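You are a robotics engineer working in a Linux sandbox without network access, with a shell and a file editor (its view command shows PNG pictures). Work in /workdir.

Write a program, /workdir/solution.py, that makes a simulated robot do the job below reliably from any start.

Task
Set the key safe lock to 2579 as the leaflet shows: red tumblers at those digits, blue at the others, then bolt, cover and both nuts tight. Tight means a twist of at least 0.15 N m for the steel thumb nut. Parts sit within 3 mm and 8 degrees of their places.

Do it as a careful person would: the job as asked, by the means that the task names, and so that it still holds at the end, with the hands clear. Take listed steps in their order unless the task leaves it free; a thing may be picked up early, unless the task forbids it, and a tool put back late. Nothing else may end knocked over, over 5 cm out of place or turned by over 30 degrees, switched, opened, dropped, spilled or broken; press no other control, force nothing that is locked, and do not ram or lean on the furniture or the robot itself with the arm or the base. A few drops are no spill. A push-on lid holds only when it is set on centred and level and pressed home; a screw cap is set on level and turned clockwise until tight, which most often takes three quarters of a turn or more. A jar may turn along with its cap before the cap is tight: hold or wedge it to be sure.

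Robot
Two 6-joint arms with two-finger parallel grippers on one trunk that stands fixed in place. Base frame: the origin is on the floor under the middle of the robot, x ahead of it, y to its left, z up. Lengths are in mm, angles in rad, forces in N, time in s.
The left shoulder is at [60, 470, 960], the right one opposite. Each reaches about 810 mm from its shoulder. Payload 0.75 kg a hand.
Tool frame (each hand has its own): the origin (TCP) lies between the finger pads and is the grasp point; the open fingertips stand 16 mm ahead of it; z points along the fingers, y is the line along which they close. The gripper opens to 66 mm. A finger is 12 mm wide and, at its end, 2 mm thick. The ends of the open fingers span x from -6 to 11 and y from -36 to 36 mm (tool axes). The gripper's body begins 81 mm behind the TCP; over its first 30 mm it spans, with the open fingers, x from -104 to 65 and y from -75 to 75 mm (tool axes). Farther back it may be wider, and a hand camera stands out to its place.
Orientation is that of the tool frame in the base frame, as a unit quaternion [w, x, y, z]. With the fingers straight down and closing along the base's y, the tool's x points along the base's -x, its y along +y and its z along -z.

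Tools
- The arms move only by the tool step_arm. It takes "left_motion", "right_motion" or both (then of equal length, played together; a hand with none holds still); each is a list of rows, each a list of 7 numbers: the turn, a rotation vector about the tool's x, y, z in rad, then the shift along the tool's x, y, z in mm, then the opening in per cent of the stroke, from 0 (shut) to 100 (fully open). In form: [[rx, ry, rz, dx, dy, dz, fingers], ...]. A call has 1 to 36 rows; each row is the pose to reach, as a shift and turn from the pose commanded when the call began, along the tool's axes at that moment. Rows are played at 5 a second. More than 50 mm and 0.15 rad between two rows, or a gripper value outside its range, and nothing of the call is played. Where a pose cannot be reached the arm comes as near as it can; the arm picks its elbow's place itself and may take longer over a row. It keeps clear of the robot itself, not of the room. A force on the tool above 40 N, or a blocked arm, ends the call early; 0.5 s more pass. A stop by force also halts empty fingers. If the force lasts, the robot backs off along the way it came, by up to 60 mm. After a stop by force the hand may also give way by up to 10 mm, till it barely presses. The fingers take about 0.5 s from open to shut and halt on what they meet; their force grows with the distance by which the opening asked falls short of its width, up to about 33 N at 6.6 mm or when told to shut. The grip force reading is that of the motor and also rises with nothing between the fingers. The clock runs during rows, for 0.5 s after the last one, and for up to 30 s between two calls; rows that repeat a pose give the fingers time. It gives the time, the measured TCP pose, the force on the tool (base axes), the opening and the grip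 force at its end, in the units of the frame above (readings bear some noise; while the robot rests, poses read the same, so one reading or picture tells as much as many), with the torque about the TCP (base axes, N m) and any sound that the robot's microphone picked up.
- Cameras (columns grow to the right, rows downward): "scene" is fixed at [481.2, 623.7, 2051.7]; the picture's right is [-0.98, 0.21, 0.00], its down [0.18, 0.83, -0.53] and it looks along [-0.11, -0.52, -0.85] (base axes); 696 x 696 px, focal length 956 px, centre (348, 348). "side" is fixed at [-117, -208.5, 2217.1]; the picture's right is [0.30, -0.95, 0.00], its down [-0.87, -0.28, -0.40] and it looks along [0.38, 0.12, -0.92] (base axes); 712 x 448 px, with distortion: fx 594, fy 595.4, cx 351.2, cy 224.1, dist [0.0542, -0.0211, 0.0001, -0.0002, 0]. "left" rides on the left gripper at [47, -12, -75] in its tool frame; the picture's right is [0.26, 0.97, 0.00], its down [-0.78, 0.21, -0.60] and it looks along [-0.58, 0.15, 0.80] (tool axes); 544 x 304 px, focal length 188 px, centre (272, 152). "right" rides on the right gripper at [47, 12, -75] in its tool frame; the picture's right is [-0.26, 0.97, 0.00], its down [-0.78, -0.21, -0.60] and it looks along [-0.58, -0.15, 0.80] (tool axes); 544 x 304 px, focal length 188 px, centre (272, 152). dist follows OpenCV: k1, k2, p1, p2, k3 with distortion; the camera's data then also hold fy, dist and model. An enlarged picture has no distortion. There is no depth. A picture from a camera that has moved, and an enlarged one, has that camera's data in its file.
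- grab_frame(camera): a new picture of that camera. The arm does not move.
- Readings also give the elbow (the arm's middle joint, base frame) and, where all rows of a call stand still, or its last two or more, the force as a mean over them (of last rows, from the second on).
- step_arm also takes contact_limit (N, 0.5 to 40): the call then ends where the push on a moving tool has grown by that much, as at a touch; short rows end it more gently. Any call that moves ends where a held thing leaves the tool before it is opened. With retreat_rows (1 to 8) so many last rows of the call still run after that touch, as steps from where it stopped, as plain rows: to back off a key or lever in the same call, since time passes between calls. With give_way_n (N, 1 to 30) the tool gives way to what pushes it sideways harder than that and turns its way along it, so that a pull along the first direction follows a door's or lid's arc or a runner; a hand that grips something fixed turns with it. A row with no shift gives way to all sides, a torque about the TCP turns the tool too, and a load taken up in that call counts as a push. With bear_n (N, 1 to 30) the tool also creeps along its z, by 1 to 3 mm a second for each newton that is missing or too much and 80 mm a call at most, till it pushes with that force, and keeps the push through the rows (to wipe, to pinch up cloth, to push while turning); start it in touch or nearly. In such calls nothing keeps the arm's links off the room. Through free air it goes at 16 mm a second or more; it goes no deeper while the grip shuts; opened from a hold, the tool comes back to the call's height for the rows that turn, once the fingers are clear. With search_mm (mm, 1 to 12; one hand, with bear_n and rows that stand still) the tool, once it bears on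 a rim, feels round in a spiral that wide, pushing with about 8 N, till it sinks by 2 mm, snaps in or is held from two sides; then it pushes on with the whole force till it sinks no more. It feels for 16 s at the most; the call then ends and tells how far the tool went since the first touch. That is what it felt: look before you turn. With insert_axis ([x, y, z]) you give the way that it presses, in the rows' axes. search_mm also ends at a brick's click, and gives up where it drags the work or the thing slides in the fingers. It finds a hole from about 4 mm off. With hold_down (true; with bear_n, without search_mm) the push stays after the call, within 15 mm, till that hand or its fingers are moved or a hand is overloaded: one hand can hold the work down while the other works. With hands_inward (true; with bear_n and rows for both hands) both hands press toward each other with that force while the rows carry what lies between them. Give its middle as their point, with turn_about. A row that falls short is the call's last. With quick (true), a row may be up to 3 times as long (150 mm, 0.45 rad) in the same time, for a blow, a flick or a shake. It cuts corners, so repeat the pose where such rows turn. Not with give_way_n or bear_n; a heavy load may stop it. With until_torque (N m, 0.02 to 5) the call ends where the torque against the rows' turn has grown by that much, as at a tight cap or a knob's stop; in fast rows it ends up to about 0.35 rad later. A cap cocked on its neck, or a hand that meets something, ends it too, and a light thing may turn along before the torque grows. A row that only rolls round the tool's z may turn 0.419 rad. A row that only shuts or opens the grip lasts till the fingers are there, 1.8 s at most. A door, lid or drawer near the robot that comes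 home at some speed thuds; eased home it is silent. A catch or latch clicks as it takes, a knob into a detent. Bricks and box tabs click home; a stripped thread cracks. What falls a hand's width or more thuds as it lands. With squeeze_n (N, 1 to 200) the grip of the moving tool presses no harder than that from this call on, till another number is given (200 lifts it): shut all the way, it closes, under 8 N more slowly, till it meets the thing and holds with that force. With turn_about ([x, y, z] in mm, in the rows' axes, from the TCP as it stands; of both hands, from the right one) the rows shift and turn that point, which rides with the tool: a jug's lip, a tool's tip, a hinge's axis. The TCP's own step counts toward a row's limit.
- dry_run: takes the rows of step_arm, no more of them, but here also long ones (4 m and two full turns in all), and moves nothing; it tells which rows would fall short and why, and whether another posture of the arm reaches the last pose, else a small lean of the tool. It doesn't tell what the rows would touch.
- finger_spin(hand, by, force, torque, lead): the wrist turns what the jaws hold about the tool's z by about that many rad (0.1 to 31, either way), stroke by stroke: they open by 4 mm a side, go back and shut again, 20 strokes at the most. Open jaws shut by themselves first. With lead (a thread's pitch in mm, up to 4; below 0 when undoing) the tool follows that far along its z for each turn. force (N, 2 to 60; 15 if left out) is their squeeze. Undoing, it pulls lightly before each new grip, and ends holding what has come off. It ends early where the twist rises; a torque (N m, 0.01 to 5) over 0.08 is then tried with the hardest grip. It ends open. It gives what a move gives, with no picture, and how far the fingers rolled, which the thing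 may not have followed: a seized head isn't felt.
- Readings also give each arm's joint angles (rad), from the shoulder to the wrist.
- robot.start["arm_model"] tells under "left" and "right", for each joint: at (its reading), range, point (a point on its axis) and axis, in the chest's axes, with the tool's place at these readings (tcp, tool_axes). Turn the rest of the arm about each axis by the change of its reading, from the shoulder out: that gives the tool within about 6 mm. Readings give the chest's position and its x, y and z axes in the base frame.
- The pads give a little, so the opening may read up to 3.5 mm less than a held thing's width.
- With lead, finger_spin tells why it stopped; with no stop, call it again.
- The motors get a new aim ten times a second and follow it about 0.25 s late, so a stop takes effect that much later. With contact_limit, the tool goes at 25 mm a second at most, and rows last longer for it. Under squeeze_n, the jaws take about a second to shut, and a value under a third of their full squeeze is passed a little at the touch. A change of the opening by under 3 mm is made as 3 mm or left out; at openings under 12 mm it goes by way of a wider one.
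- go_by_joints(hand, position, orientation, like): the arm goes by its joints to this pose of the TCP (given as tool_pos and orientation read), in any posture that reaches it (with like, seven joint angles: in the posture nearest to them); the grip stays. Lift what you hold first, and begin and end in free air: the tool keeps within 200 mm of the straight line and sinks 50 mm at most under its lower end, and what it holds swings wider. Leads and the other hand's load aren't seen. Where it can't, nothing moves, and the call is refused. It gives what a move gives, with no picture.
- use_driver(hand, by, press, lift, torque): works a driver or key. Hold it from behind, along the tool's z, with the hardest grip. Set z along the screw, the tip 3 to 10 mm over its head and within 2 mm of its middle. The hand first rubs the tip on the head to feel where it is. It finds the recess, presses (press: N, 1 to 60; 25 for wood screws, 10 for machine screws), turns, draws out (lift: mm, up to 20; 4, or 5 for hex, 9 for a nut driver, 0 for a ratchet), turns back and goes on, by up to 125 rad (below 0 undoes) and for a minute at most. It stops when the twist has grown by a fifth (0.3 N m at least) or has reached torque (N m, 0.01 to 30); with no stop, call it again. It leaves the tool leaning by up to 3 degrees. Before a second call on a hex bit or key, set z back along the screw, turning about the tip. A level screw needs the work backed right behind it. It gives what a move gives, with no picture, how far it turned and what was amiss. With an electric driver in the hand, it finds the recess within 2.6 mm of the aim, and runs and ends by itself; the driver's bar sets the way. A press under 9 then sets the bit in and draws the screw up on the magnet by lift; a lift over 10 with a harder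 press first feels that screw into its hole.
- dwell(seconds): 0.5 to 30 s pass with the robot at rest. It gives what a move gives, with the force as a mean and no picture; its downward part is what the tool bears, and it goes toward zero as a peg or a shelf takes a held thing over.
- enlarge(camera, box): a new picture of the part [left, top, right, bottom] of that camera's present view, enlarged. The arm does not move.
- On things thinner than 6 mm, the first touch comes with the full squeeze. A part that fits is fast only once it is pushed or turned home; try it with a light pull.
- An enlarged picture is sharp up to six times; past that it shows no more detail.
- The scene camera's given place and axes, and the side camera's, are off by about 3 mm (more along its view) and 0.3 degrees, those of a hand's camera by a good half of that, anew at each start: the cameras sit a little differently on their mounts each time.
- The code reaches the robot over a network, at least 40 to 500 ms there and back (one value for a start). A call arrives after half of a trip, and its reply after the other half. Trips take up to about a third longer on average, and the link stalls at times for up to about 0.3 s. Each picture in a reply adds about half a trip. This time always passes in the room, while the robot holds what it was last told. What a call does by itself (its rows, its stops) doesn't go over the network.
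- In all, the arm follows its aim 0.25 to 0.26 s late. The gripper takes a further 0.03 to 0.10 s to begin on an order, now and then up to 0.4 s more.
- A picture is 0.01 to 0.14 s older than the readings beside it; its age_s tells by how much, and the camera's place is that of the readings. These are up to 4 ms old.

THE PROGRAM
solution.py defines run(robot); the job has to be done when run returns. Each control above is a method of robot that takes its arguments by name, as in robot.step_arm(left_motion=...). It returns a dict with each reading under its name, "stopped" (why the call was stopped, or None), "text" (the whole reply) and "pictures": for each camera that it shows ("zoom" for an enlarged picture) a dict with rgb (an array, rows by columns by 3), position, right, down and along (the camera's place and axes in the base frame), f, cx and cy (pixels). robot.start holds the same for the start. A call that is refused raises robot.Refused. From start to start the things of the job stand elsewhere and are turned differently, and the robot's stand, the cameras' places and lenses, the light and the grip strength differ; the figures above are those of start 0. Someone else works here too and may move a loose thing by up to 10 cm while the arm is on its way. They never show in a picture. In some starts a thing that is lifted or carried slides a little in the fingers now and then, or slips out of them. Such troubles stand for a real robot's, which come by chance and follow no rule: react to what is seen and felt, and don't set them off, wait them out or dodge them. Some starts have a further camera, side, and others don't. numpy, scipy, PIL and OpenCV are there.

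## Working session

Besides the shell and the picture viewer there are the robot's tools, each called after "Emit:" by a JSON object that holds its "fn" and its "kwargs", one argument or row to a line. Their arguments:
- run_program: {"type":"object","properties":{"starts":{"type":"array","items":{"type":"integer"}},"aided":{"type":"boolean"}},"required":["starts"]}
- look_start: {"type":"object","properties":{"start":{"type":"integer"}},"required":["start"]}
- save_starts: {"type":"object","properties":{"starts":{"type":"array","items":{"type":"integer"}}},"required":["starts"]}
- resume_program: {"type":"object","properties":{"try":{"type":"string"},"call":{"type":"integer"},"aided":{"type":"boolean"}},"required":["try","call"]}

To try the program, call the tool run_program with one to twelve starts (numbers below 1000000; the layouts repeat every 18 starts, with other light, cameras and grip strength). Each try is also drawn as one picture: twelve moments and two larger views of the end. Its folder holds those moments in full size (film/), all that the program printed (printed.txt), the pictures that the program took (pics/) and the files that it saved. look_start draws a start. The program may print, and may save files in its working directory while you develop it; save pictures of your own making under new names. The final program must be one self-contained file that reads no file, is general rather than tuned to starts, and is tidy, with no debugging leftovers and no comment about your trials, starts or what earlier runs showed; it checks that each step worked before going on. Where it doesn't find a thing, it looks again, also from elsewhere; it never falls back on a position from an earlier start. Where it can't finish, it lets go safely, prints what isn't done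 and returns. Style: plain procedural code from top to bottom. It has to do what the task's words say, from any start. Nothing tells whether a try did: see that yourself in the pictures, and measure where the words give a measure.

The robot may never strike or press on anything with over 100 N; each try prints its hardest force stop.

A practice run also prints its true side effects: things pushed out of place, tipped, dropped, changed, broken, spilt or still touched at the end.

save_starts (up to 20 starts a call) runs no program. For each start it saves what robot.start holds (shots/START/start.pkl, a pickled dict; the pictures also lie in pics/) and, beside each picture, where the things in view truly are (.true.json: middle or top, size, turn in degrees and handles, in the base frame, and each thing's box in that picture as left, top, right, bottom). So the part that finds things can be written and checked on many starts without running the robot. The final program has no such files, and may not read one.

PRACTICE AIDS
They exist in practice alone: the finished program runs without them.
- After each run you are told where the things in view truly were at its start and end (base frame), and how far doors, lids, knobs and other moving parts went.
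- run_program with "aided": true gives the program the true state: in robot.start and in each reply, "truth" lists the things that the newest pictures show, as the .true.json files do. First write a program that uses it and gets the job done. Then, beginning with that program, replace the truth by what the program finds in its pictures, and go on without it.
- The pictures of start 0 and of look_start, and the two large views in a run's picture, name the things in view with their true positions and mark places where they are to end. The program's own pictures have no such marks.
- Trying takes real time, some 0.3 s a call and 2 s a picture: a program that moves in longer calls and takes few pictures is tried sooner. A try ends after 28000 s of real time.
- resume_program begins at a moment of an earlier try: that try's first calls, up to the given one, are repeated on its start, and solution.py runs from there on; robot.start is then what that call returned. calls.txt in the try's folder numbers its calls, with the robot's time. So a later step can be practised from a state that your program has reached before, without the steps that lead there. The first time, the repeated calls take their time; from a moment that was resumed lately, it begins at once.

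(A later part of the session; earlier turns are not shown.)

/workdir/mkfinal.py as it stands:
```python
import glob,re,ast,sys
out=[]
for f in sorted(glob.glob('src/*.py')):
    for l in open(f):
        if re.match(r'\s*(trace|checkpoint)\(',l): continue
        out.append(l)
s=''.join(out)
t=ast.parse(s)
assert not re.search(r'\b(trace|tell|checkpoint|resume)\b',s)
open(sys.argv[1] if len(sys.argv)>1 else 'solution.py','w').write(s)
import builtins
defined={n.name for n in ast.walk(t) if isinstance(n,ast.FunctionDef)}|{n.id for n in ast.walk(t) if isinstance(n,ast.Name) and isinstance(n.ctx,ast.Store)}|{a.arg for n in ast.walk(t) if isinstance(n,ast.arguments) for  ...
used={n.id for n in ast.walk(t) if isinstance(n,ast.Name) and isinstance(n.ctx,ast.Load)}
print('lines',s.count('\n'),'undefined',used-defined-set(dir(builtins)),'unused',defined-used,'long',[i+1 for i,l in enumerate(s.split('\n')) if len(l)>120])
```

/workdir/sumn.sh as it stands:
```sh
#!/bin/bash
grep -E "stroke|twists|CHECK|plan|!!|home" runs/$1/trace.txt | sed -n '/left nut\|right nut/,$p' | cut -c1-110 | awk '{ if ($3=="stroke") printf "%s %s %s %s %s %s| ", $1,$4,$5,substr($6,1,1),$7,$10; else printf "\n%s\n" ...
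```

```bash
cd /workdir && ./sumn.sh 029_start49 && python t60.py 029_start49; grep -E "^\[[0-9]+ [0-9]+s\] (nut|regrip|door|cover)" runs/029_start49/trace.txt | cut -c1-130 | head -60
```

```text
[1054 0s] CHECKPOINT left nut
[1054 0s] plan nut right 22 11.49 True [ -59.64 -183.36  -20.76] [ 0.43 75.   25.5 ]
[1093 0.01 0.01 T 0.04 21.2| [1120 0.09 0.1 T 0.09 22.3| [1136 0.19 0.29 F 0.15 22.7| [1183 0.2 0.48 F 0.14 23.0| [1198 0.2 0.69 F 0.15 23.0| [1247 0.2 0.89 T 0.13 22.0| [1275 0.2 1.1 F 0.15 22.0| [1294 0.21 1.31 F 0.16 22.0| [1312 0.22 1.53 F 0.15 21.2| [1355 0.21 1.74 F 0.15 21.6| [1361 0.2 1.95 T 0.13 21.6| [1371 0.2 2.15 T 0.14 22.0| [1377 0.2 2.35 F 0.14 21.6| [1383 0.2 2.56 F 0.16 22.0| [1389 0.2 2.76 F 0.14 22.0| [1395 0.21 2.97 T 0.12 21.6| [1410 0.21 3.19 F 0.17 22.0| [1416 0.21 3.4 T 0.13 22.0| [1436 0.21 3.6 F 0.15 22.0| [1442 0.21 3.82 T 0.11 22.0| [1470 0.22 4.04 F 0.14 22.0| [1476 0.2 4.24 F 0.15 22.0| [1494 0.18 4.42 F 0.14 21.2| 
[1501 2548s] twists [0.15 0.15 0.11 0.11 0.13 0.12 0.14]
[1517 0.19 4.61 F 0.14 21.6| 
[1524 2582s] twists [0.13 0.11 0.09 0.15 0.11 0.11 0.14]
[1530 0.17 4.78 T 0.13 22.0| [1555 0.18 4.96 F 0.15 21.6| 
[1562 2633s] twists [0.16 0.15 0.12 0.15 0.13 0.13 0.16]
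[1578 0.18 5.14 F 0.14 21.6| 
[1585 2667s] twists [0.15 0.14 0.12 0.14 0.1  0.09 0.11]
[1591 0.17 5.3 T 0.07 21.6| [1597 0.18 5.48 F 0.16 21.2| 
[1604 2700s] twists [0.11 0.11 0.1  0.12 0.19 0.11 0.13]
[1610 0.18 5.66 F 0.15 21.6| 
[1617 2719s] twists [0.13 0.14 0.11 0.16 0.13 0.09 0.1 ]
[1630 0.17 5.83 T 0.14 21.2| 
[1636 2747s] !! step_arm stopped in row 16 (right hand): the torque grew by the amount asked; the commanded po
[1636 0.13 5.96 F -0.14 20.9| 
[1643 2754s] twists [0.21 0.28 0.26 0.29 0.3  0.37 0.31]
[1677 2791s] !! step_arm stopped in row 6 (right hand): the torque grew by the amount asked; the commanded pos
[1677 0.04 6.0 F -0.07 21.2| 
[1684 2798s] twists [0.2  0.24 0.21 0.26 0.28 0.29 0.07]
[1711 2834s] !! step_arm stopped in row 4 (right hand): the torque grew by the amount asked; the commanded pos
[1711 0.01 6.01 F -0.2 21.2| 
[1718 2841s] twists [0.13 0.29 0.29 0.32 0.28 0.32 0.27]
[1724 2848s] !! step_arm stopped in row 9 (right hand): the torque grew by the amount asked; the commanded pos
[1724 0.06 6.07 F -0.2 21.2| 
[1731 2855s] twists [0.11 0.28 0.34 0.27 0.27 0.31 0.32]
[1744 2868s] !! step_arm stopped in row 7 (right hand): the torque grew by the amount asked; the commanded pos
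[1744 0.05 6.12 F -0.14 21.2| 
[1751 2874s] twists [0.18 0.29 0.27 0.32 0.32 0.36 0.31]
[1757 2881s] !! step_arm stopped in row 5 (right hand): the torque grew by the amount asked; the commanded pos
[1757 0.03 6.15 F -0.12 20.9| 
[1764 2888s] twists [0.18 0.27 0.29 0.28 0.29 0.31 0.33]
[1801 2939s] !! step_arm stopped in row 3 (right hand): the torque grew by the amount asked; the commanded pos
[1801 0.0 6.16 F -0.16 22.3| 
[1808 2946s] twists [0.11 0.26 0.17 0.16 0.18 0.15 0.13]
[1814 2954s] !! step_arm stopped in row 8 (right hand): the torque grew by the amount asked; the commanded pos
[1814 0.07 6.22 F -0.11 21.2| 
[1821 2961s] twists [0.12 0.29 0.17 0.11 0.18 0.01 0.05]
[1829 2968s] home left nut 0.78 93.6 [-0.49  0.47  0.62  7.48 -7.88 -0.01] [0.91]
[1829 2968s] CHECKPOINT right nut
[1829 2968s] plan nut right 22 2.71 True [ -67.28 -269.21  -21.63] [  1.14 -52.99  25.5 ]
[1868 0.48 0.48 T -0.0 20.9| [1937 0.87 1.35 T 0.05 20.9| [1954 0.88 2.23 T 0.03 20.9| [1965 0.88 3.11 T 0.08 20.9| [1973 0.88 4.0 T 0.05 21.2| [1983 0.88 4.88 T 0.06 21.2| [1993 0.88 5.76 T 0.06 21.6| 
[1999 3256s] !! step_arm stopped in row 20 (right hand): the torque grew by the amount asked; the commanded po
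[1999 0.17 5.93 F -0.13 22.0| 
[2006 3263s] twists [0.19 0.2  0.22 0.24 0.22 0.27 0.14]
[2012 3269s] !! step_arm stopped in row 4 (right hand): the torque grew by the amount asked; the commanded pos
[2012 0.02 5.95 F -0.2 20.9| 
[2019 3276s] twists [0.11 0.18 0.19 0.25 0.27 0.27 0.32]
[2027 3283s] home right nut 0.84 96.46 [ 0.17 -0.25  1.19  1.61  7.75 -0.01] [0.91]
029_start49 L13 left  right time 2968 lean 0.25 elbow 0.67 strokes 39 max 0.22 regrips 82 settles 66 stops 0 tw 0.13 creep [-10.   1.]
029_start49 L13 right right time 315 lean 0.00 elbow 0.93 strokes 9 max 0.88 regrips 15 settles 12 stops 0 tw 0.05 creep [1. 1.]
[1071 1992s] door 1.0 154.78 [ 0.43 -0.36 -0.34 -0.14 -0.15 -0.14]
[1083 2022s] door 1.0 158.83 [-1.54  0.27 -0.42  0.54  0.14  8.49]
[1100 2040s] nut 0.86 94.22 [-1.07 -0.32 -0.12] 966.4 [0.44]
[1100 2040s] regrip [-0.83  0.08] -7.46 0.28
[1112 2066s] nut 0.9 110.22 [-0.27 -1.28 -0.61] 965.79 [0.42]
[1112 2066s] regrip [-0.02  1.47] 1.8 0.27
[1127 2080s] nut 0.91 111.33 [ 0.22 -0.19  0.93] 966.63 [0.36]
[1127 2080s] regrip [-0.34  1.19] -0.62 0.27
[1144 2100s] nut 0.9 109.57 [-0.08  0.06 -1.26] 965.18 [0.39]
[1144 2100s] regrip [-0.32  2.82] -6.6 0.27
[1153 2111s] nut 0.82 99.43 [-0.18 -0.24  0.43] 965.61 [0.4]
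[1153 2111s] regrip [0.14 0.32] 7.66 0.27
[1159 2116s] nut 0.88 107.82 [-0.02 -0.11  0.33] 965.94 [0.4]
[1159 2116s] regrip [-0.25 -0.01] 3.63 0.27
[1163 2118s] nut 0.89 108.93 [-0.   -0.03 -0.01] 965.93 [0.39]
[1163 2118s] regrip [-0.29  0.22] 2.13 0.27
[1170 2123s] nut 0.84 102.94 [ 0.04  0.18 -0.09] 965.85 [0.4]
[1170 2123s] regrip [-0.42 -0.28] 3.23 0.27
[1175 2126s] nut 0.86 104.85 [-0.01 -0.27  0.08] 965.92 [0.4]
[1175 2126s] regrip [-0.24  0.58] 0.84 0.27
[1190 2143s] nut 0.87 106.62 [-0.4   0.    0.09] 965.82 [0.39]
[1190 2143s] regrip [-0.72  1.31] 0.16 0.27
[1205 2161s] nut 0.9 109.57 [ 0.13  0.61 -0.6 ] 965.02 [0.38]
[1205 2161s] regrip [-1.02  1.12] -6.26 0.27
[1219 2186s] nut 0.88 107.73 [-0.45 -0.25  0.45] 965.47 [0.38]
[1219 2186s] regrip [-0.03 -0.1 ] 3.33 0.27
[1224 2190s] nut 0.87 106.06 [ 0.03 -0.07 -0.06] 965.41 [0.38]
[1224 2190s] regrip [-0.48 -0.75] 3.98 0.27
[1230 2194s] nut 0.82 100.14 [-0.16 -0.08 -0.08] 965.33 [0.38]
[1230 2194s] regrip [-0.02  0.35] 2.56 0.27
[1238 2200s] nut 0.86 104.3 [0.3  0.02 0.54] 965.87 [0.39]
[1238 2200s] regrip [-0.06 -0.34] -0.18 0.27
[1255 2219s] nut 0.9 110.13 [-1.36 -0.01 -0.56] 965.1 [0.39]
[1255 2219s] regrip [1.26 0.23] -6.13 0.26
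[1266 2239s] nut 0.84 102.46 [-0.4   0.15 -0.09] 965.01 [0.38]
[1266 2239s] regrip [-0.82  0.52] 0.74 0.26
[1282 2257s] nut 0.84 100.69 [ 0.24  0.3  -0.09] 964.72 [0.38]
[1282 2257s] regrip [-0.28  1.14] 2.65 0.26
[1285 2258s] nut 0.9 107.82 [-0.15 -0.16  0.05] 964.76 [0.37]
[1285 2258s] regrip [-1.1   0.31] 1.11 0.26
[1303 2280s] nut 0.91 108.93 [-0.19 -0.08  0.15] 964.7 [0.37]
[1303 2280s] regrip [-0.58  0.7 ] -3.83 0.26
[1319 2299s] nut 0.94 114.28 [-1.55  0.38 -0.52] 963.96 [0.38]
[1319 2299s] regrip [0.08 3.63] -5.41 0.26
[1331 2318s] nut 0.88 107.73 [-0.05  0.06  0.08] 964.04 [0.39]
[1331 2318s] regrip [ 0.64 -0.03] -5.45 0.26
[1339 2330s] nut 0.86 104.77 [-0.   -0.19  0.41] 964.45 [0.4]
[1339 2330s] regrip [0.59 1.64] 4.72 0.26
[1347 2342s] nut 0.83 101.25 [-0.17 -0.03  0.17] 964.62 [0.39]
[1347 2342s] regrip [-0.56 -0.08] 6.87 0.26
[1353 2347s] nut 0.87 105.97 [-0.11  0.21 -0.1 ] 964.52 [0.38]
[1353 2347s] regrip [0.35 0.56] 1.96 0.26
[1359 2356s] nut 0.8 97.82 [-0.1  -0.35  0.07] 964.38 [0.39]
[1359 2356s] regrip [-0.69  0.6 ] 1.8 0.26
[1365 2365s] nut 0.75 90.07 [-0.36 -0.23  0.25] 964.43 [0.36]
[1365 2365s] regrip [0.16 1.13] 5.16 0.25
[1369 2368s] nut 0.84 100.7 [ 0.37  0.4  -0.17] 964.26 [0.37]
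[1369 2368s] regrip [0.29 0.84] -0.28 0.26
[1375 2377s] nut 0.86 103.1 [-0.49  0.03 -0.06] 963.99 [0.37]
[1375 2377s] regrip [0.62 0.19] 1.5 0.26
```

```bash
cd /workdir && cat src/30_vision.py
```

```text
# ---------------------------------------------------------------- the things' shapes
# An edge point is a row: place, tangent, the normals of its two faces, rounding, length it stands for.

def straight_edge(start, end, first, second, spacing, rounding=0.0):
    start, end = np.array(start, float), np.array(end, float)
    length = np.linalg.norm(end - start)
    count = max(2, round(length / spacing))
    inset = rounding * (np.array(first) + second)
    return np.array([[*(start + (end - start) * share - inset), *unit(end - start), *first, *second,
                      rounding, length / count] for share in (np.arange(count) + 1) / (count + 1)])


def box_edges(half, spacing, rounding=0.0, centre=(0, 0, 0)):
    edges = []
    for axis, one, other in product(range(3), (-1, 1), (-1, 1)):
        along, first, second = np.roll(np.eye(3), -axis, axis=0) * [[1], [one], [other]]
        middle = np.array(centre) + (first + second) * half
        edges.append(straight_edge(middle - along * half, middle + along * half, first, second, spacing, rounding))
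    return np.vstack(edges)


def hole_edges(centre, half_x, half_y, spacing):
    half, centre = np.array([half_x, half_y, 0]), centre - 0.2 * Z
    return np.vstack([straight_edge(centre + (out - along) * half, centre + (out + along) * half, Z, -out, spacing)
                      for out, along in ((X, Y), (-X, Y), (Y, X), (-Y, X))])


def ring_edges(centre, radius, count, face=Z, wall=1):
    outs = [np.array([np.cos(angle), np.sin(angle), 0]) for angle in np.arange(count) * 2 * np.pi / count]
    return np.array([[*(centre + radius * out), *np.cross(Z, out), *face, *(wall * out), 0,
                      2 * np.pi * radius / count] for out in outs])


def knurl_edges():
    """The ridges on a nut's side. They count only where they face the camera well, and only by direction."""
    return np.array([[*(10.8 * out + height * Z), *Z, *(0.14 * out), *(0.14 * out), 0, 0.01]
                     for out in ring_edges(0 * Z, 1, 16)[:, :3] for height in np.linspace(-2, 6, 7)])


def box(centre, half):
    return pose(centre), np.array(half, float)


# The door's frame lies in the middle of its top face, with the digit 1 toward +x and +y.
SLOTS = {digit: np.array([17.0 if index < 5 else -17.0, 55.0 - 22 * (index % 5), 0])
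         for index, digit in enumerate("1234567890")}
POCKET = np.array([0, -79.0, 0])
STUDS = [np.array([0, 75.0, 0]), np.array([0, -53.0, 0])]
STUD_HEIGHT = 31.0
BLOCK_HOLES = [np.array([x, y, 7.5]) for x in (-24.0, 24.0) for y in np.arange(-2, 3) * 34.0]
COVER_HOLES = [np.array([0, y, 9.0]) for y in (64.0, -64.0)]
TUMBLER, BOLT, NUT = np.array([6, 4, 14.0]), np.array([15, 7, 14.0]), np.array([11, 11, 7.5])
COVER, RIB, TRAY = np.array([29, 77, 9.0]), np.array([7, 25, 6.0]), np.array([60, 80, 22.0])
LEAFLET_LEAN = turn(Y * np.radians(30))         # its frame lies in the middle of its lower edge
LEAFLET_FACE = np.array([[0, 210, 0], [0, -210, 0], [0, -210, 306], [0, 210, 306.0]])

EDGES = {
    "door": np.vstack([box_edges([41, 93, 9], 4, 0.3, [0, 0, -9]), hole_edges(POCKET, 15.4, 7.4, 2.5)]
                      + [hole_edges(slot, 6.4, 4.4, 2.5) for slot in SLOTS.values()]),
    "block": np.vstack([box_edges([43, 85, 7.5], 6)] + [hole_edges(hole, 6.8, 4.8, 4) for hole in BLOCK_HOLES]),
    "leaflet": np.vstack([straight_edge(LEAFLET_LEAN @ start, LEAFLET_LEAN @ end, -LEAFLET_LEAN[:, 0],
                                        -LEAFLET_LEAN[:, 0], 10)
                          for start, end in zip(LEAFLET_FACE, np.roll(LEAFLET_FACE, 1, axis=0))]),
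    "tray": box_edges(TRAY, 8),
    "red": box_edges(TUMBLER, 1.2, 1.0),
    "blue": box_edges(TUMBLER, 1.2, 1.0),
    "bolt": box_edges(BOLT, 1.6, 1.0),
    "cover": np.vstack([box_edges(COVER, 3, 0.3), box_edges(RIB, 4, 0.8, [0, 0, 15])]
                       + [ring_edges(hole, 3.5, 16, wall=-1) for hole in COVER_HOLES]),
    "nut": np.vstack([ring_edges(7.5 * Z, 10.68, 56), ring_edges(-3.3 * Z, 11.2, 40, -Z),
                      ring_edges(7.5 * Z, 4.25, 24, wall=0), ring_edges(-7.5 * Z, 6.8, 28, -Z, 0),
                      ring_edges(-7.5 * Z, 3.8, 16, -Z, 0), knurl_edges()]),
}
EDGES["door"] = EDGES["door"][EDGES["door"][:, 2] > -1]
BOXES = {
    "door": [box([0, 0, -9], [41, 93, 9]), box([0, 0, -23], [44, 96, 5])]
            + [box(stud + Z * STUD_HEIGHT / 2, [3, 3, STUD_HEIGHT / 2]) for stud in STUDS],
    "block": [box([0, 0, 0], [43, 85, 7.5])],
    "leaflet": [(pose(rotation=LEAFLET_LEAN) @ pose([40, 0, 153]), np.array([40, 210, 153.0])),
                box([120, 0, 90], [65, 210, 90])],
    "neighbour": [(pose([90, -600, -28], LEAFLET_LEAN) @ pose([60, 0, 153]), np.array([60, 240, 153.0]))],
    "tray": [box([0, 0, 0], TRAY)],
    "red": [box([0, 0, 0], TUMBLER)],
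    "blue": [box([0, 0, 0], TUMBLER)],
    "bolt": [box([0, 0, 0], BOLT)],
    "cover": [box([0, 0, 0], COVER), box([0, 0, 15], RIB)],
    "nut": [box([0, 0, 0], NUT)],
}
INSIDE = np.array(list(product((-0.6, 0.6), (-0.5, 0.5), (-0.85, -0.3, 0.3, 0.85))))
SPOTS = {                                       # a thing's colour and where it shows
    "red": ("red", INSIDE * TUMBLER), "blue": ("blue", INSIDE * TUMBLER), "bolt": ("brass", INSIDE * BOLT),
    "cover": ("dark", np.roll(INSIDE, -1, axis=1) * COVER), "tray": ("grey", np.roll(INSIDE, -1, axis=1) * TRAY),
    "nut": ("grey", ring_edges(7.5 * Z, 7, 8)[:, :3]), "block": ("dark", np.array(BLOCK_HOLES)),
}


def bodies_of(things):
    return [(thing.frame @ frame, half) for thing in things for frame, half in BOXES[thing.kind]]


# ---------------------------------------------------------------- pictures

def camera_frame(camera, picture):
    if camera in SIDE:
        return tool_now(camera) @ camera_mount(camera)
    axes = np.column_stack([picture["right"], picture["down"], picture["along"]])
    return pose(picture["position"], Rotation.from_matrix(axes).as_matrix())


def take(camera, points=None, margin=0):
    """A new picture, enlarged to the points and a margin of pixels round them."""
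    if points is None:
        reply = cell.robot.grab_frame(camera=camera)
    else:
        whole = plain_view(camera)
        pixels = project(whole, points)[0]
        low = np.clip(pixels.min(0) - margin, 0, np.subtract(whole.size, 40))
        high = np.clip(pixels.max(0) + margin, low + 40, whole.size)
        reply = cell.robot.enlarge(camera=camera, box=[float(value) for value in (*low, *high)])
    return as_view(camera, reply["pictures"][camera if points is None else "zoom"])


def plain_view(camera, picture=None):
    """The geometry of a picture; by default, that of the camera's whole picture from where it is now."""
    picture = picture or cell.cameras[camera]
    return SimpleNamespace(camera=camera, frame=camera_frame(camera, picture), focal=picture["f"],
                           centre=np.array([picture["cx"], picture["cy"]]), size=picture["rgb"].shape[1::-1])


def as_view(camera, picture):
    view = plain_view(camera, picture)
    view.rgb = cv2.GaussianBlur(picture["rgb"].astype(np.float32), (0, 0), 0.7)
    view.colours, view.directions = colour_maps(view.rgb, cell.wood[camera]), direction_field(view.rgb)
    view.depth = view.fingers = np.full(view.rgb.shape[:2], 1e4, np.float32)
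    if camera in SIDE:
        view.joints, view.opening = cell.arms[camera].joints.copy(), cell.arms[camera].opening
        mask_fingers(view)
    return view


def project(view, points):
    """Pixel and depth of points."""
    local = (points - view.frame[:3, 3].astype(points.dtype)) @ view.frame[:3, :3].astype(points.dtype)
    depth = np.maximum(local[..., 2], 1)
    return local[..., :2] * (view.focal / depth[..., None]) + view.centre.astype(points.dtype), depth


def sample(image, pixels, blend=cv2.INTER_LINEAR):
    """The image at an array of pixels, with zero outside it."""
    return cv2.remap(image, (pixels - 0.5).astype(np.float32), None, blend)


def mask_fingers(view):
    tool = view.frame @ inverse(camera_mount(view.camera))
    for sign, heights in product((-1, 1), ((0, 52), (52, 68), (68, 80))):
        corners = [[x, sign * (view.opening / 2 + y), TIP[2] - height]
                   for height in heights for x, y in product(*finger_section(height))]
        pixels = project(view, mapped(tool, corners))[0]
        cv2.fillConvexPoly(view.fingers, cv2.convexHull(pixels.astype(np.int32)), 0)


def hide_behind(view, bodies, margin=1.0):
    """Note for each pixel how far the camera sees before a finger or one of the bodies is in the way."""
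    width, height = view.size
    pixels = np.mgrid[2:height:4, 2:width:4][::-1].transpose(1, 2, 0)
    rays = np.dstack([(pixels - view.centre) / view.focal, np.ones(pixels.shape[:2])]) @ view.frame[:3, :3].T
    depth = np.full(pixels.shape[:2], 1e4, np.float32)
    for frame, half in bodies:
        origin, way = mapped(inverse(frame), view.frame[:3, 3]), rays @ frame[:3, :3] + 1e-9
        middle, spread = -origin / way, np.abs((half + margin) / way)
        enter, leave = (middle - spread).max(-1), (middle + spread).min(-1)
        depth = np.where((enter < leave) & (enter > 0), np.minimum(depth, enter), depth).astype(np.float32)
    reach = 1 + 2 * int(1.5 + margin * view.focal / 100 * (view.camera in SIDE))
    view.depth = np.minimum(cv2.resize(depth, view.size, interpolation=cv2.INTER_NEAREST),
                            cv2.erode(view.fingers, np.ones((reach, reach), np.uint8)))


def in_sight(view, pixels, depth):
    return sample(view.depth, pixels, cv2.INTER_NEAREST) > depth - 1


def colour_maps(rgb, wood):
    """From 0 to 1, how well each pixel fits each colour, judged against that of the bench."""
    red, green, blue = (np.log(rgb + 8) - np.log(np.float32(wood) + 8)).transpose(2, 0, 1)
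    redder, yellower = red - green, green - blue
    margins = {"red": redder - 0.35 - 0.25 * yellower.clip(-0.6, 0),
               "blue": np.minimum(0.9 * redder.clip(-0.3, 0) - yellower - 0.5, 0.2 - redder),
               "brass": np.minimum(yellower + 0.9 * green - 0.3, 0.4 - redder), "dark": -0.55 - green,
               "grey": np.minimum(np.minimum(-0.2 - 2 * redder, 0.8 + yellower), green + 0.7)}
    return {colour: np.clip(0.5 + 4 * margin, 0, 1) for colour, margin in margins.items()}


def direction_field(rgb):
    """The direction of the picture's edges, as cosine and sine of twice their normal's angle."""
    logs = np.log(rgb + 15)
    across, down = cv2.Sobel(logs, cv2.CV_32F, 1, 0) / 8, cv2.Sobel(logs, cv2.CV_32F, 0, 1) / 8
    field = np.dstack([(across ** 2 - down ** 2).sum(2), (2 * across * down).sum(2)])
    return field / ((across ** 2 + down ** 2).sum(2) + 0.03 ** 2)[..., None]


# ---------------------------------------------------------------- matching shapes to pictures

def facing(view, edges, frame):
    """The edge points on the camera's side of the shape, moved out to their rounded outline."""
    sight = unit(mapped(inverse(frame), view.frame[:3, 3]) - edges[:, :3])
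    faces = np.column_stack([(edges[:, 6:9] * sight).sum(1), (edges[:, 9:12] * sight).sum(1)])
    outward, across = unit(edges[:, 6:9] + edges[:, 9:12]), unit(np.cross(edges[:, 3:6], sight))
    across *= np.sign((across * outward).sum(1, keepdims=True))
    outline = faces.min(1) < 0.1
    seen = faces.max(1) > 0.1
    points = edges[:, :3] + edges[:, 12:13] * np.where(outline[:, None], across, outward)
    return points[seen], edges[seen, 3:6], edges[seen, 13], outline[seen]


def colour_share(views, colour, points):
    """For each row of points, the share of its sightings that have this colour."""
    total, seen = np.zeros(len(points)), np.zeros(len(points))
    for view, part in product(views, np.array_split(np.arange(len(points)), len(points) // 30000 + 1)):
        pixels, depth = project(view, points[part])
        visible = in_sight(view, pixels, depth)
        total[part] += (sample(view.colours[colour], pixels) * visible).mean(1)
        seen[part] += visible.mean(1)
    return total / (seen + 0.1)


def filled(views, kind, frames):
    """How far things in these poses would show their colour where they should."""
    if kind not in SPOTS:
        return np.ones(len(frames))
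    colour, spots = SPOTS[kind]
    turns = np.eye(3) if kind == "nut" else frames[:, :3, :3].transpose(0, 2, 1)     # steel is grey where it faces up
    return colour_share(views, colour, spots @ turns + frames[:, None, :3, 3])


def edge_agreement(views, kind, frames, blur, count):
    """For each of the poses, how well the thing's edges run along those in the views."""
    edges = EDGES[kind][np.unique(np.linspace(0, len(EDGES[kind]) - 1, count).astype(int))].astype(np.float32)
    total, seen = np.zeros(len(frames)), np.zeros(len(frames))
    for view in views:
        pixels, depth = project(view, frames[:, :3, 3])
        inside = np.flatnonzero(np.all((pixels > -150) & (pixels < np.add(view.size, 150)), axis=1))
        if not len(inside):
            continue
        width = max(0.7, blur * view.focal / np.median(depth[inside]))
        field = cv2.GaussianBlur(view.directions, (0, 0), width) * np.float32(max(1, width / 1.3))
        for part in np.array_split(inside, len(inside) // 2000 + 1):
            turns, places = frames[part, :3, :3].transpose(0, 2, 1), frames[part, None, :3, 3]
            sight = unit(view.frame[:3, 3].astype(np.float32) - places) @ frames[part, :3, :3]
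            front = np.maximum(sight @ edges[:, 6:9].T, sight @ edges[:, 9:12].T)[:, 0] > 0.1
            points = edges[:, :3] @ turns + places
            pixels, depth = project(view, points)
            along, down = np.moveaxis(project(view, points + edges[:, 3:6] @ turns)[0] - pixels, 2, 0)
            found = sample(field, pixels)
            match = found[..., 0] * (down ** 2 - along ** 2) - found[..., 1] * 2 * along * down
            visible = front & in_sight(view, pixels, depth)
            total[part] += (np.minimum(match / (along ** 2 + down ** 2 + 1e-6), 1) * visible).sum(1)
            seen[part] += visible.sum(1)
    return total / (seen + 0.25 * len(edges))


def agreement(views, kind, frames, blur, count=60):
    """For each of the poses, how well the thing's edges and colour agree with the views."""
    frames = np.asarray(frames, np.float32)
    return edge_agreement(views, kind, frames, blur, count) + 0.6 * (np.sqrt(filled(views, kind, frames)) - 1)


def edge_targets(view, edges, frame, reach):
    """Where the picture's nearest clear edge lies across each edge point, within reach (mm)."""
    points, tangents, lengths, outline = facing(view, edges, frame)
    pixels, depth = project(view, mapped(frame, points))
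    seen = in_sight(view, pixels[None], depth[None])[0] if len(points) else []
    if not np.any(seen):
        return None
    points, tangents, lengths, outline, pixels, depth = (v[seen] for v in (points, tangents, lengths, outline,
                                                                         pixels, depth))
    along = unit(project(view, mapped(frame, points + 0.1 * tangents))[0] - pixels)
    normals = along[:, ::-1] * [-1, 1]
    scale = view.focal / np.median(depth)
    span = max(1.5, reach * scale)
    steps = np.arange(-span - 1.5, span + 1.6, 0.5)
    lines = pixels[:, None] + normals[:, None] * steps[:, None]
    profile = sum(sample(view.rgb, lines + shift * along[:, None]) for shift in (-1.5, 0, 1.5)) / 3
    slope = np.linalg.norm(profile[:, 2:] - profile[:, :-2], axis=2)
    before, here, after = slope[:, :-2], slope[:, 1:-1], slope[:, 2:]
    level = cv2.blur(np.linalg.norm(profile, axis=2), (9, 1))[:, 2:-2] + 30
    free = in_sight(view, lines, depth[:, None])[:, 2:-2]
    strength = here / level * ((here >= before) & (here > after) & free)
    best = np.arange(len(points)), (np.sqrt(strength) * np.exp(-(steps[2:-2] / span) ** 2)).argmax(1)
    offset = steps[2:-2][best[1]] + 0.25 * ((after - before) / (2 * here - before - after + 1e-6))[best].clip(-1, 1)
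    return SimpleNamespace(view=view, points=points, normals=normals, pixels=pixels + normals * offset[:, None],
                           lengths=lengths, scale=scale, outline=outline,
                           trust=np.clip((strength[best] - 0.008) / 0.04, 0, 1))


def misfit(targets, frame):
    """Distance in mm of each edge point from its target."""
    pixels = project(targets.view, mapped(frame, targets.points))[0]
    return ((pixels - targets.pixels) * targets.normals).sum(1) / targets.scale


def varied(frame, about, changes):
    """The poses that result from shifts and turns, given in the axes of another pose, about its origin."""
    changes = np.atleast_2d(changes)
    moves = np.tile(np.eye(4), (len(changes), 1, 1))
    moves[:, :3, :3], moves[:, :3, 3] = Rotation.from_rotvec(changes[:, 3:]).as_matrix(), changes[:, :3]
    return about @ moves @ (inverse(about) @ frame)


def fit(views, edges, expected, about, doubt, change=np.zeros(6), reaches=(2.0, 1.2, 0.8, 0.5)):
    """Vary a pose within its doubt until its edges lie on the edges in the views."""
    result = SimpleNamespace(frame=varied(expected, about, change)[0], share=0.0, length=0.0, change=change)
    nudges = np.array([0.01] * 3 + [1e-4] * 3)
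    for reach in reaches:
        found = [targets for targets in (edge_targets(view, edges, result.frame, reach) for view in views) if targets]
        if not found:
            break
        trust, lengths = (np.concatenate([getattr(targets, name) for targets in found])
                          for name in ("trust", "lengths"))
        noise = np.concatenate([np.hypot(np.where(targets.outline, 0.08, 0.16), 0.4 / targets.scale)
                                for targets in found]) + 0.3 * (len(views) > 1)
        for _ in range(3):
            errors, *others = (np.concatenate([misfit(targets, frame) for targets in found])
                               for frame in varied(expected, about, change + np.diag(nudges, -1)[:, :6]))
            slopes = (others - errors).T / nudges
            weights = trust * lengths / 6 / noise ** 2 / (1 + (errors / np.maximum(noise, reach / 4)) ** 2)
            information = slopes.T @ (slopes * weights[:, None])
            change = change - np.linalg.solve(information + np.diag(doubt ** -2),
                                              slopes.T @ (weights * errors) + change / doubt ** 2)
        matched = (lengths * (trust > 0.2) * (np.abs(errors) < 2.2 * noise)).sum()
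        result = SimpleNamespace(frame=varied(expected, about, change)[0], share=matched / lengths.sum(),
                                 length=matched, change=change, information=information, found=found)
    return result


def locate(views, kind, expected, about, doubt, blur=1.5, tries=3):
    """The best fit of a thing whose pose is expected within doubt (three shifts, three turns)."""
    doubt, draw = np.array(doubt, float), np.random.default_rng(0).standard_normal
    changes = draw((4000, 6)) * doubt
    for shrink, softness in ((0.2, blur), (0.07, blur * 0.7), (0, blur * 0.5)):
        scores = (agreement(views, kind, varied(expected, about, changes), softness, 100)
                  - 0.003 * ((changes / doubt) ** 2).sum(1))
        best = changes[np.argsort(-scores)]
        leaders = best[spaced(varied(expected, about, best[:400]), kind, 1.5 * blur, 25)]
        changes = np.vstack([leaders, np.repeat(leaders, 60, 0) + draw((60 * len(leaders), 6)) * doubt * shrink])
    fits = [fit(views, EDGES[kind], expected, about, doubt, change) for change in leaders[:tries]]
    return max(fits, key=lambda result: result.share - 0.004 * ((result.change / doubt) ** 2).sum())


def spaced(frames, kind, distance, count):
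    """Indices of those poses that differ from all earlier chosen ones by the distance at some corner."""
    corners = (CORNERS * BOXES[kind][0][1]) @ frames[:, :3, :3].transpose(0, 2, 1) + frames[:, None, :3, 3]
    chosen, left = [], np.arange(len(frames))
    while len(left) and len(chosen) < count:
        chosen.append(left[0])
        left = left[np.linalg.norm(corners[left] - corners[left[0]], axis=2).max(1) > distance]
    return chosen
```

View /workdir/runs/029_start49/film.png

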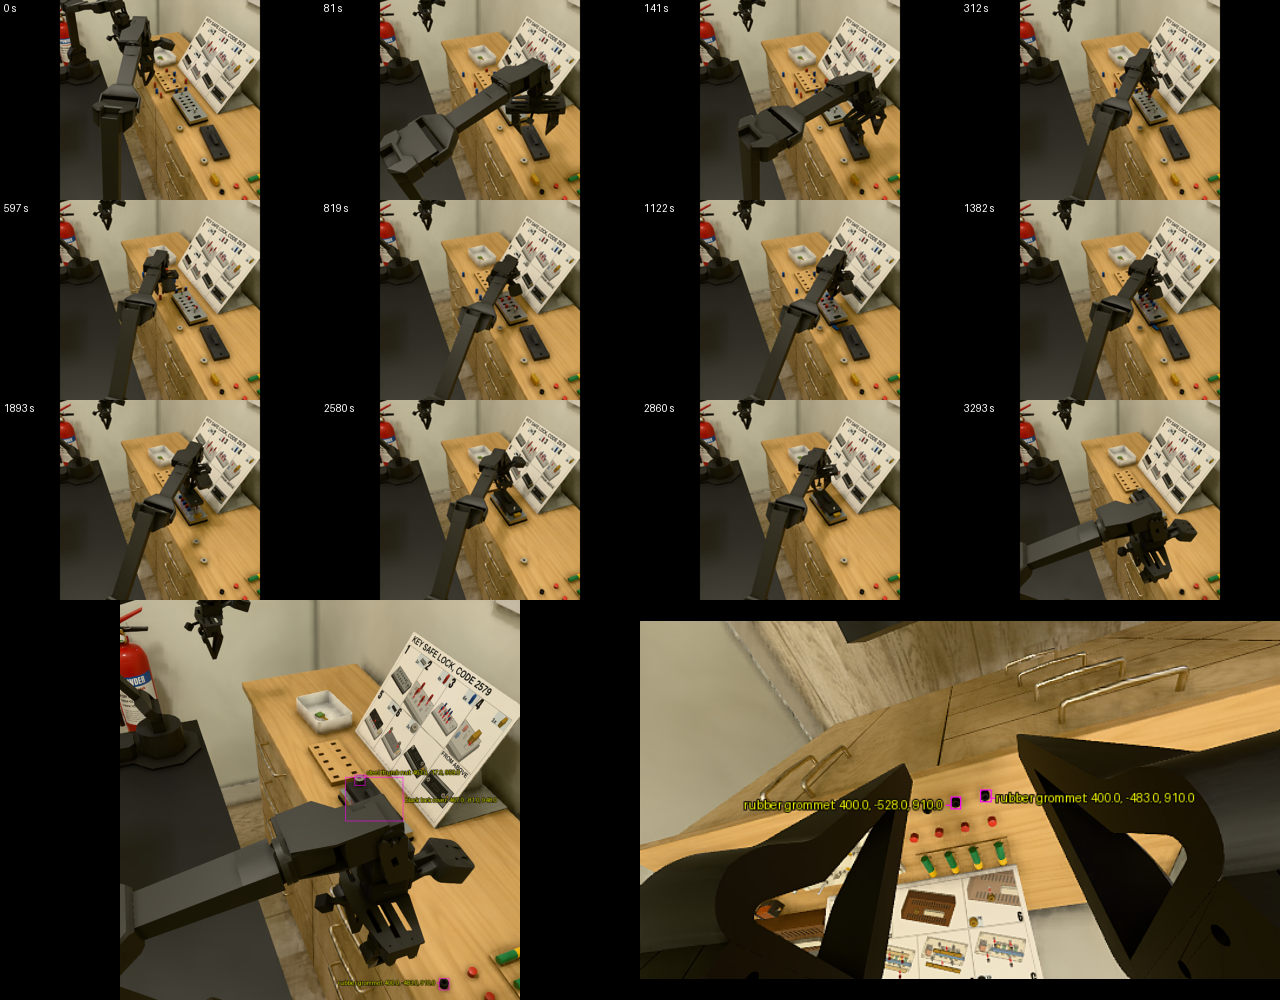

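```bash
cd /workdir && cp -r src old/src_8 && python mkfinal.py && cp solution.py old/final_8.py && grep -n -i -E "trace|print\(|open\(|pickle|start [0-9]|trial" solution.py
```

```text
lines 1810 undefined set() unused {'run', '_'} long []
1810:    print("Not done: " + ", ".join(undone) if undone else "The lock is set to " + CODE + " and both nuts are tight.")
```

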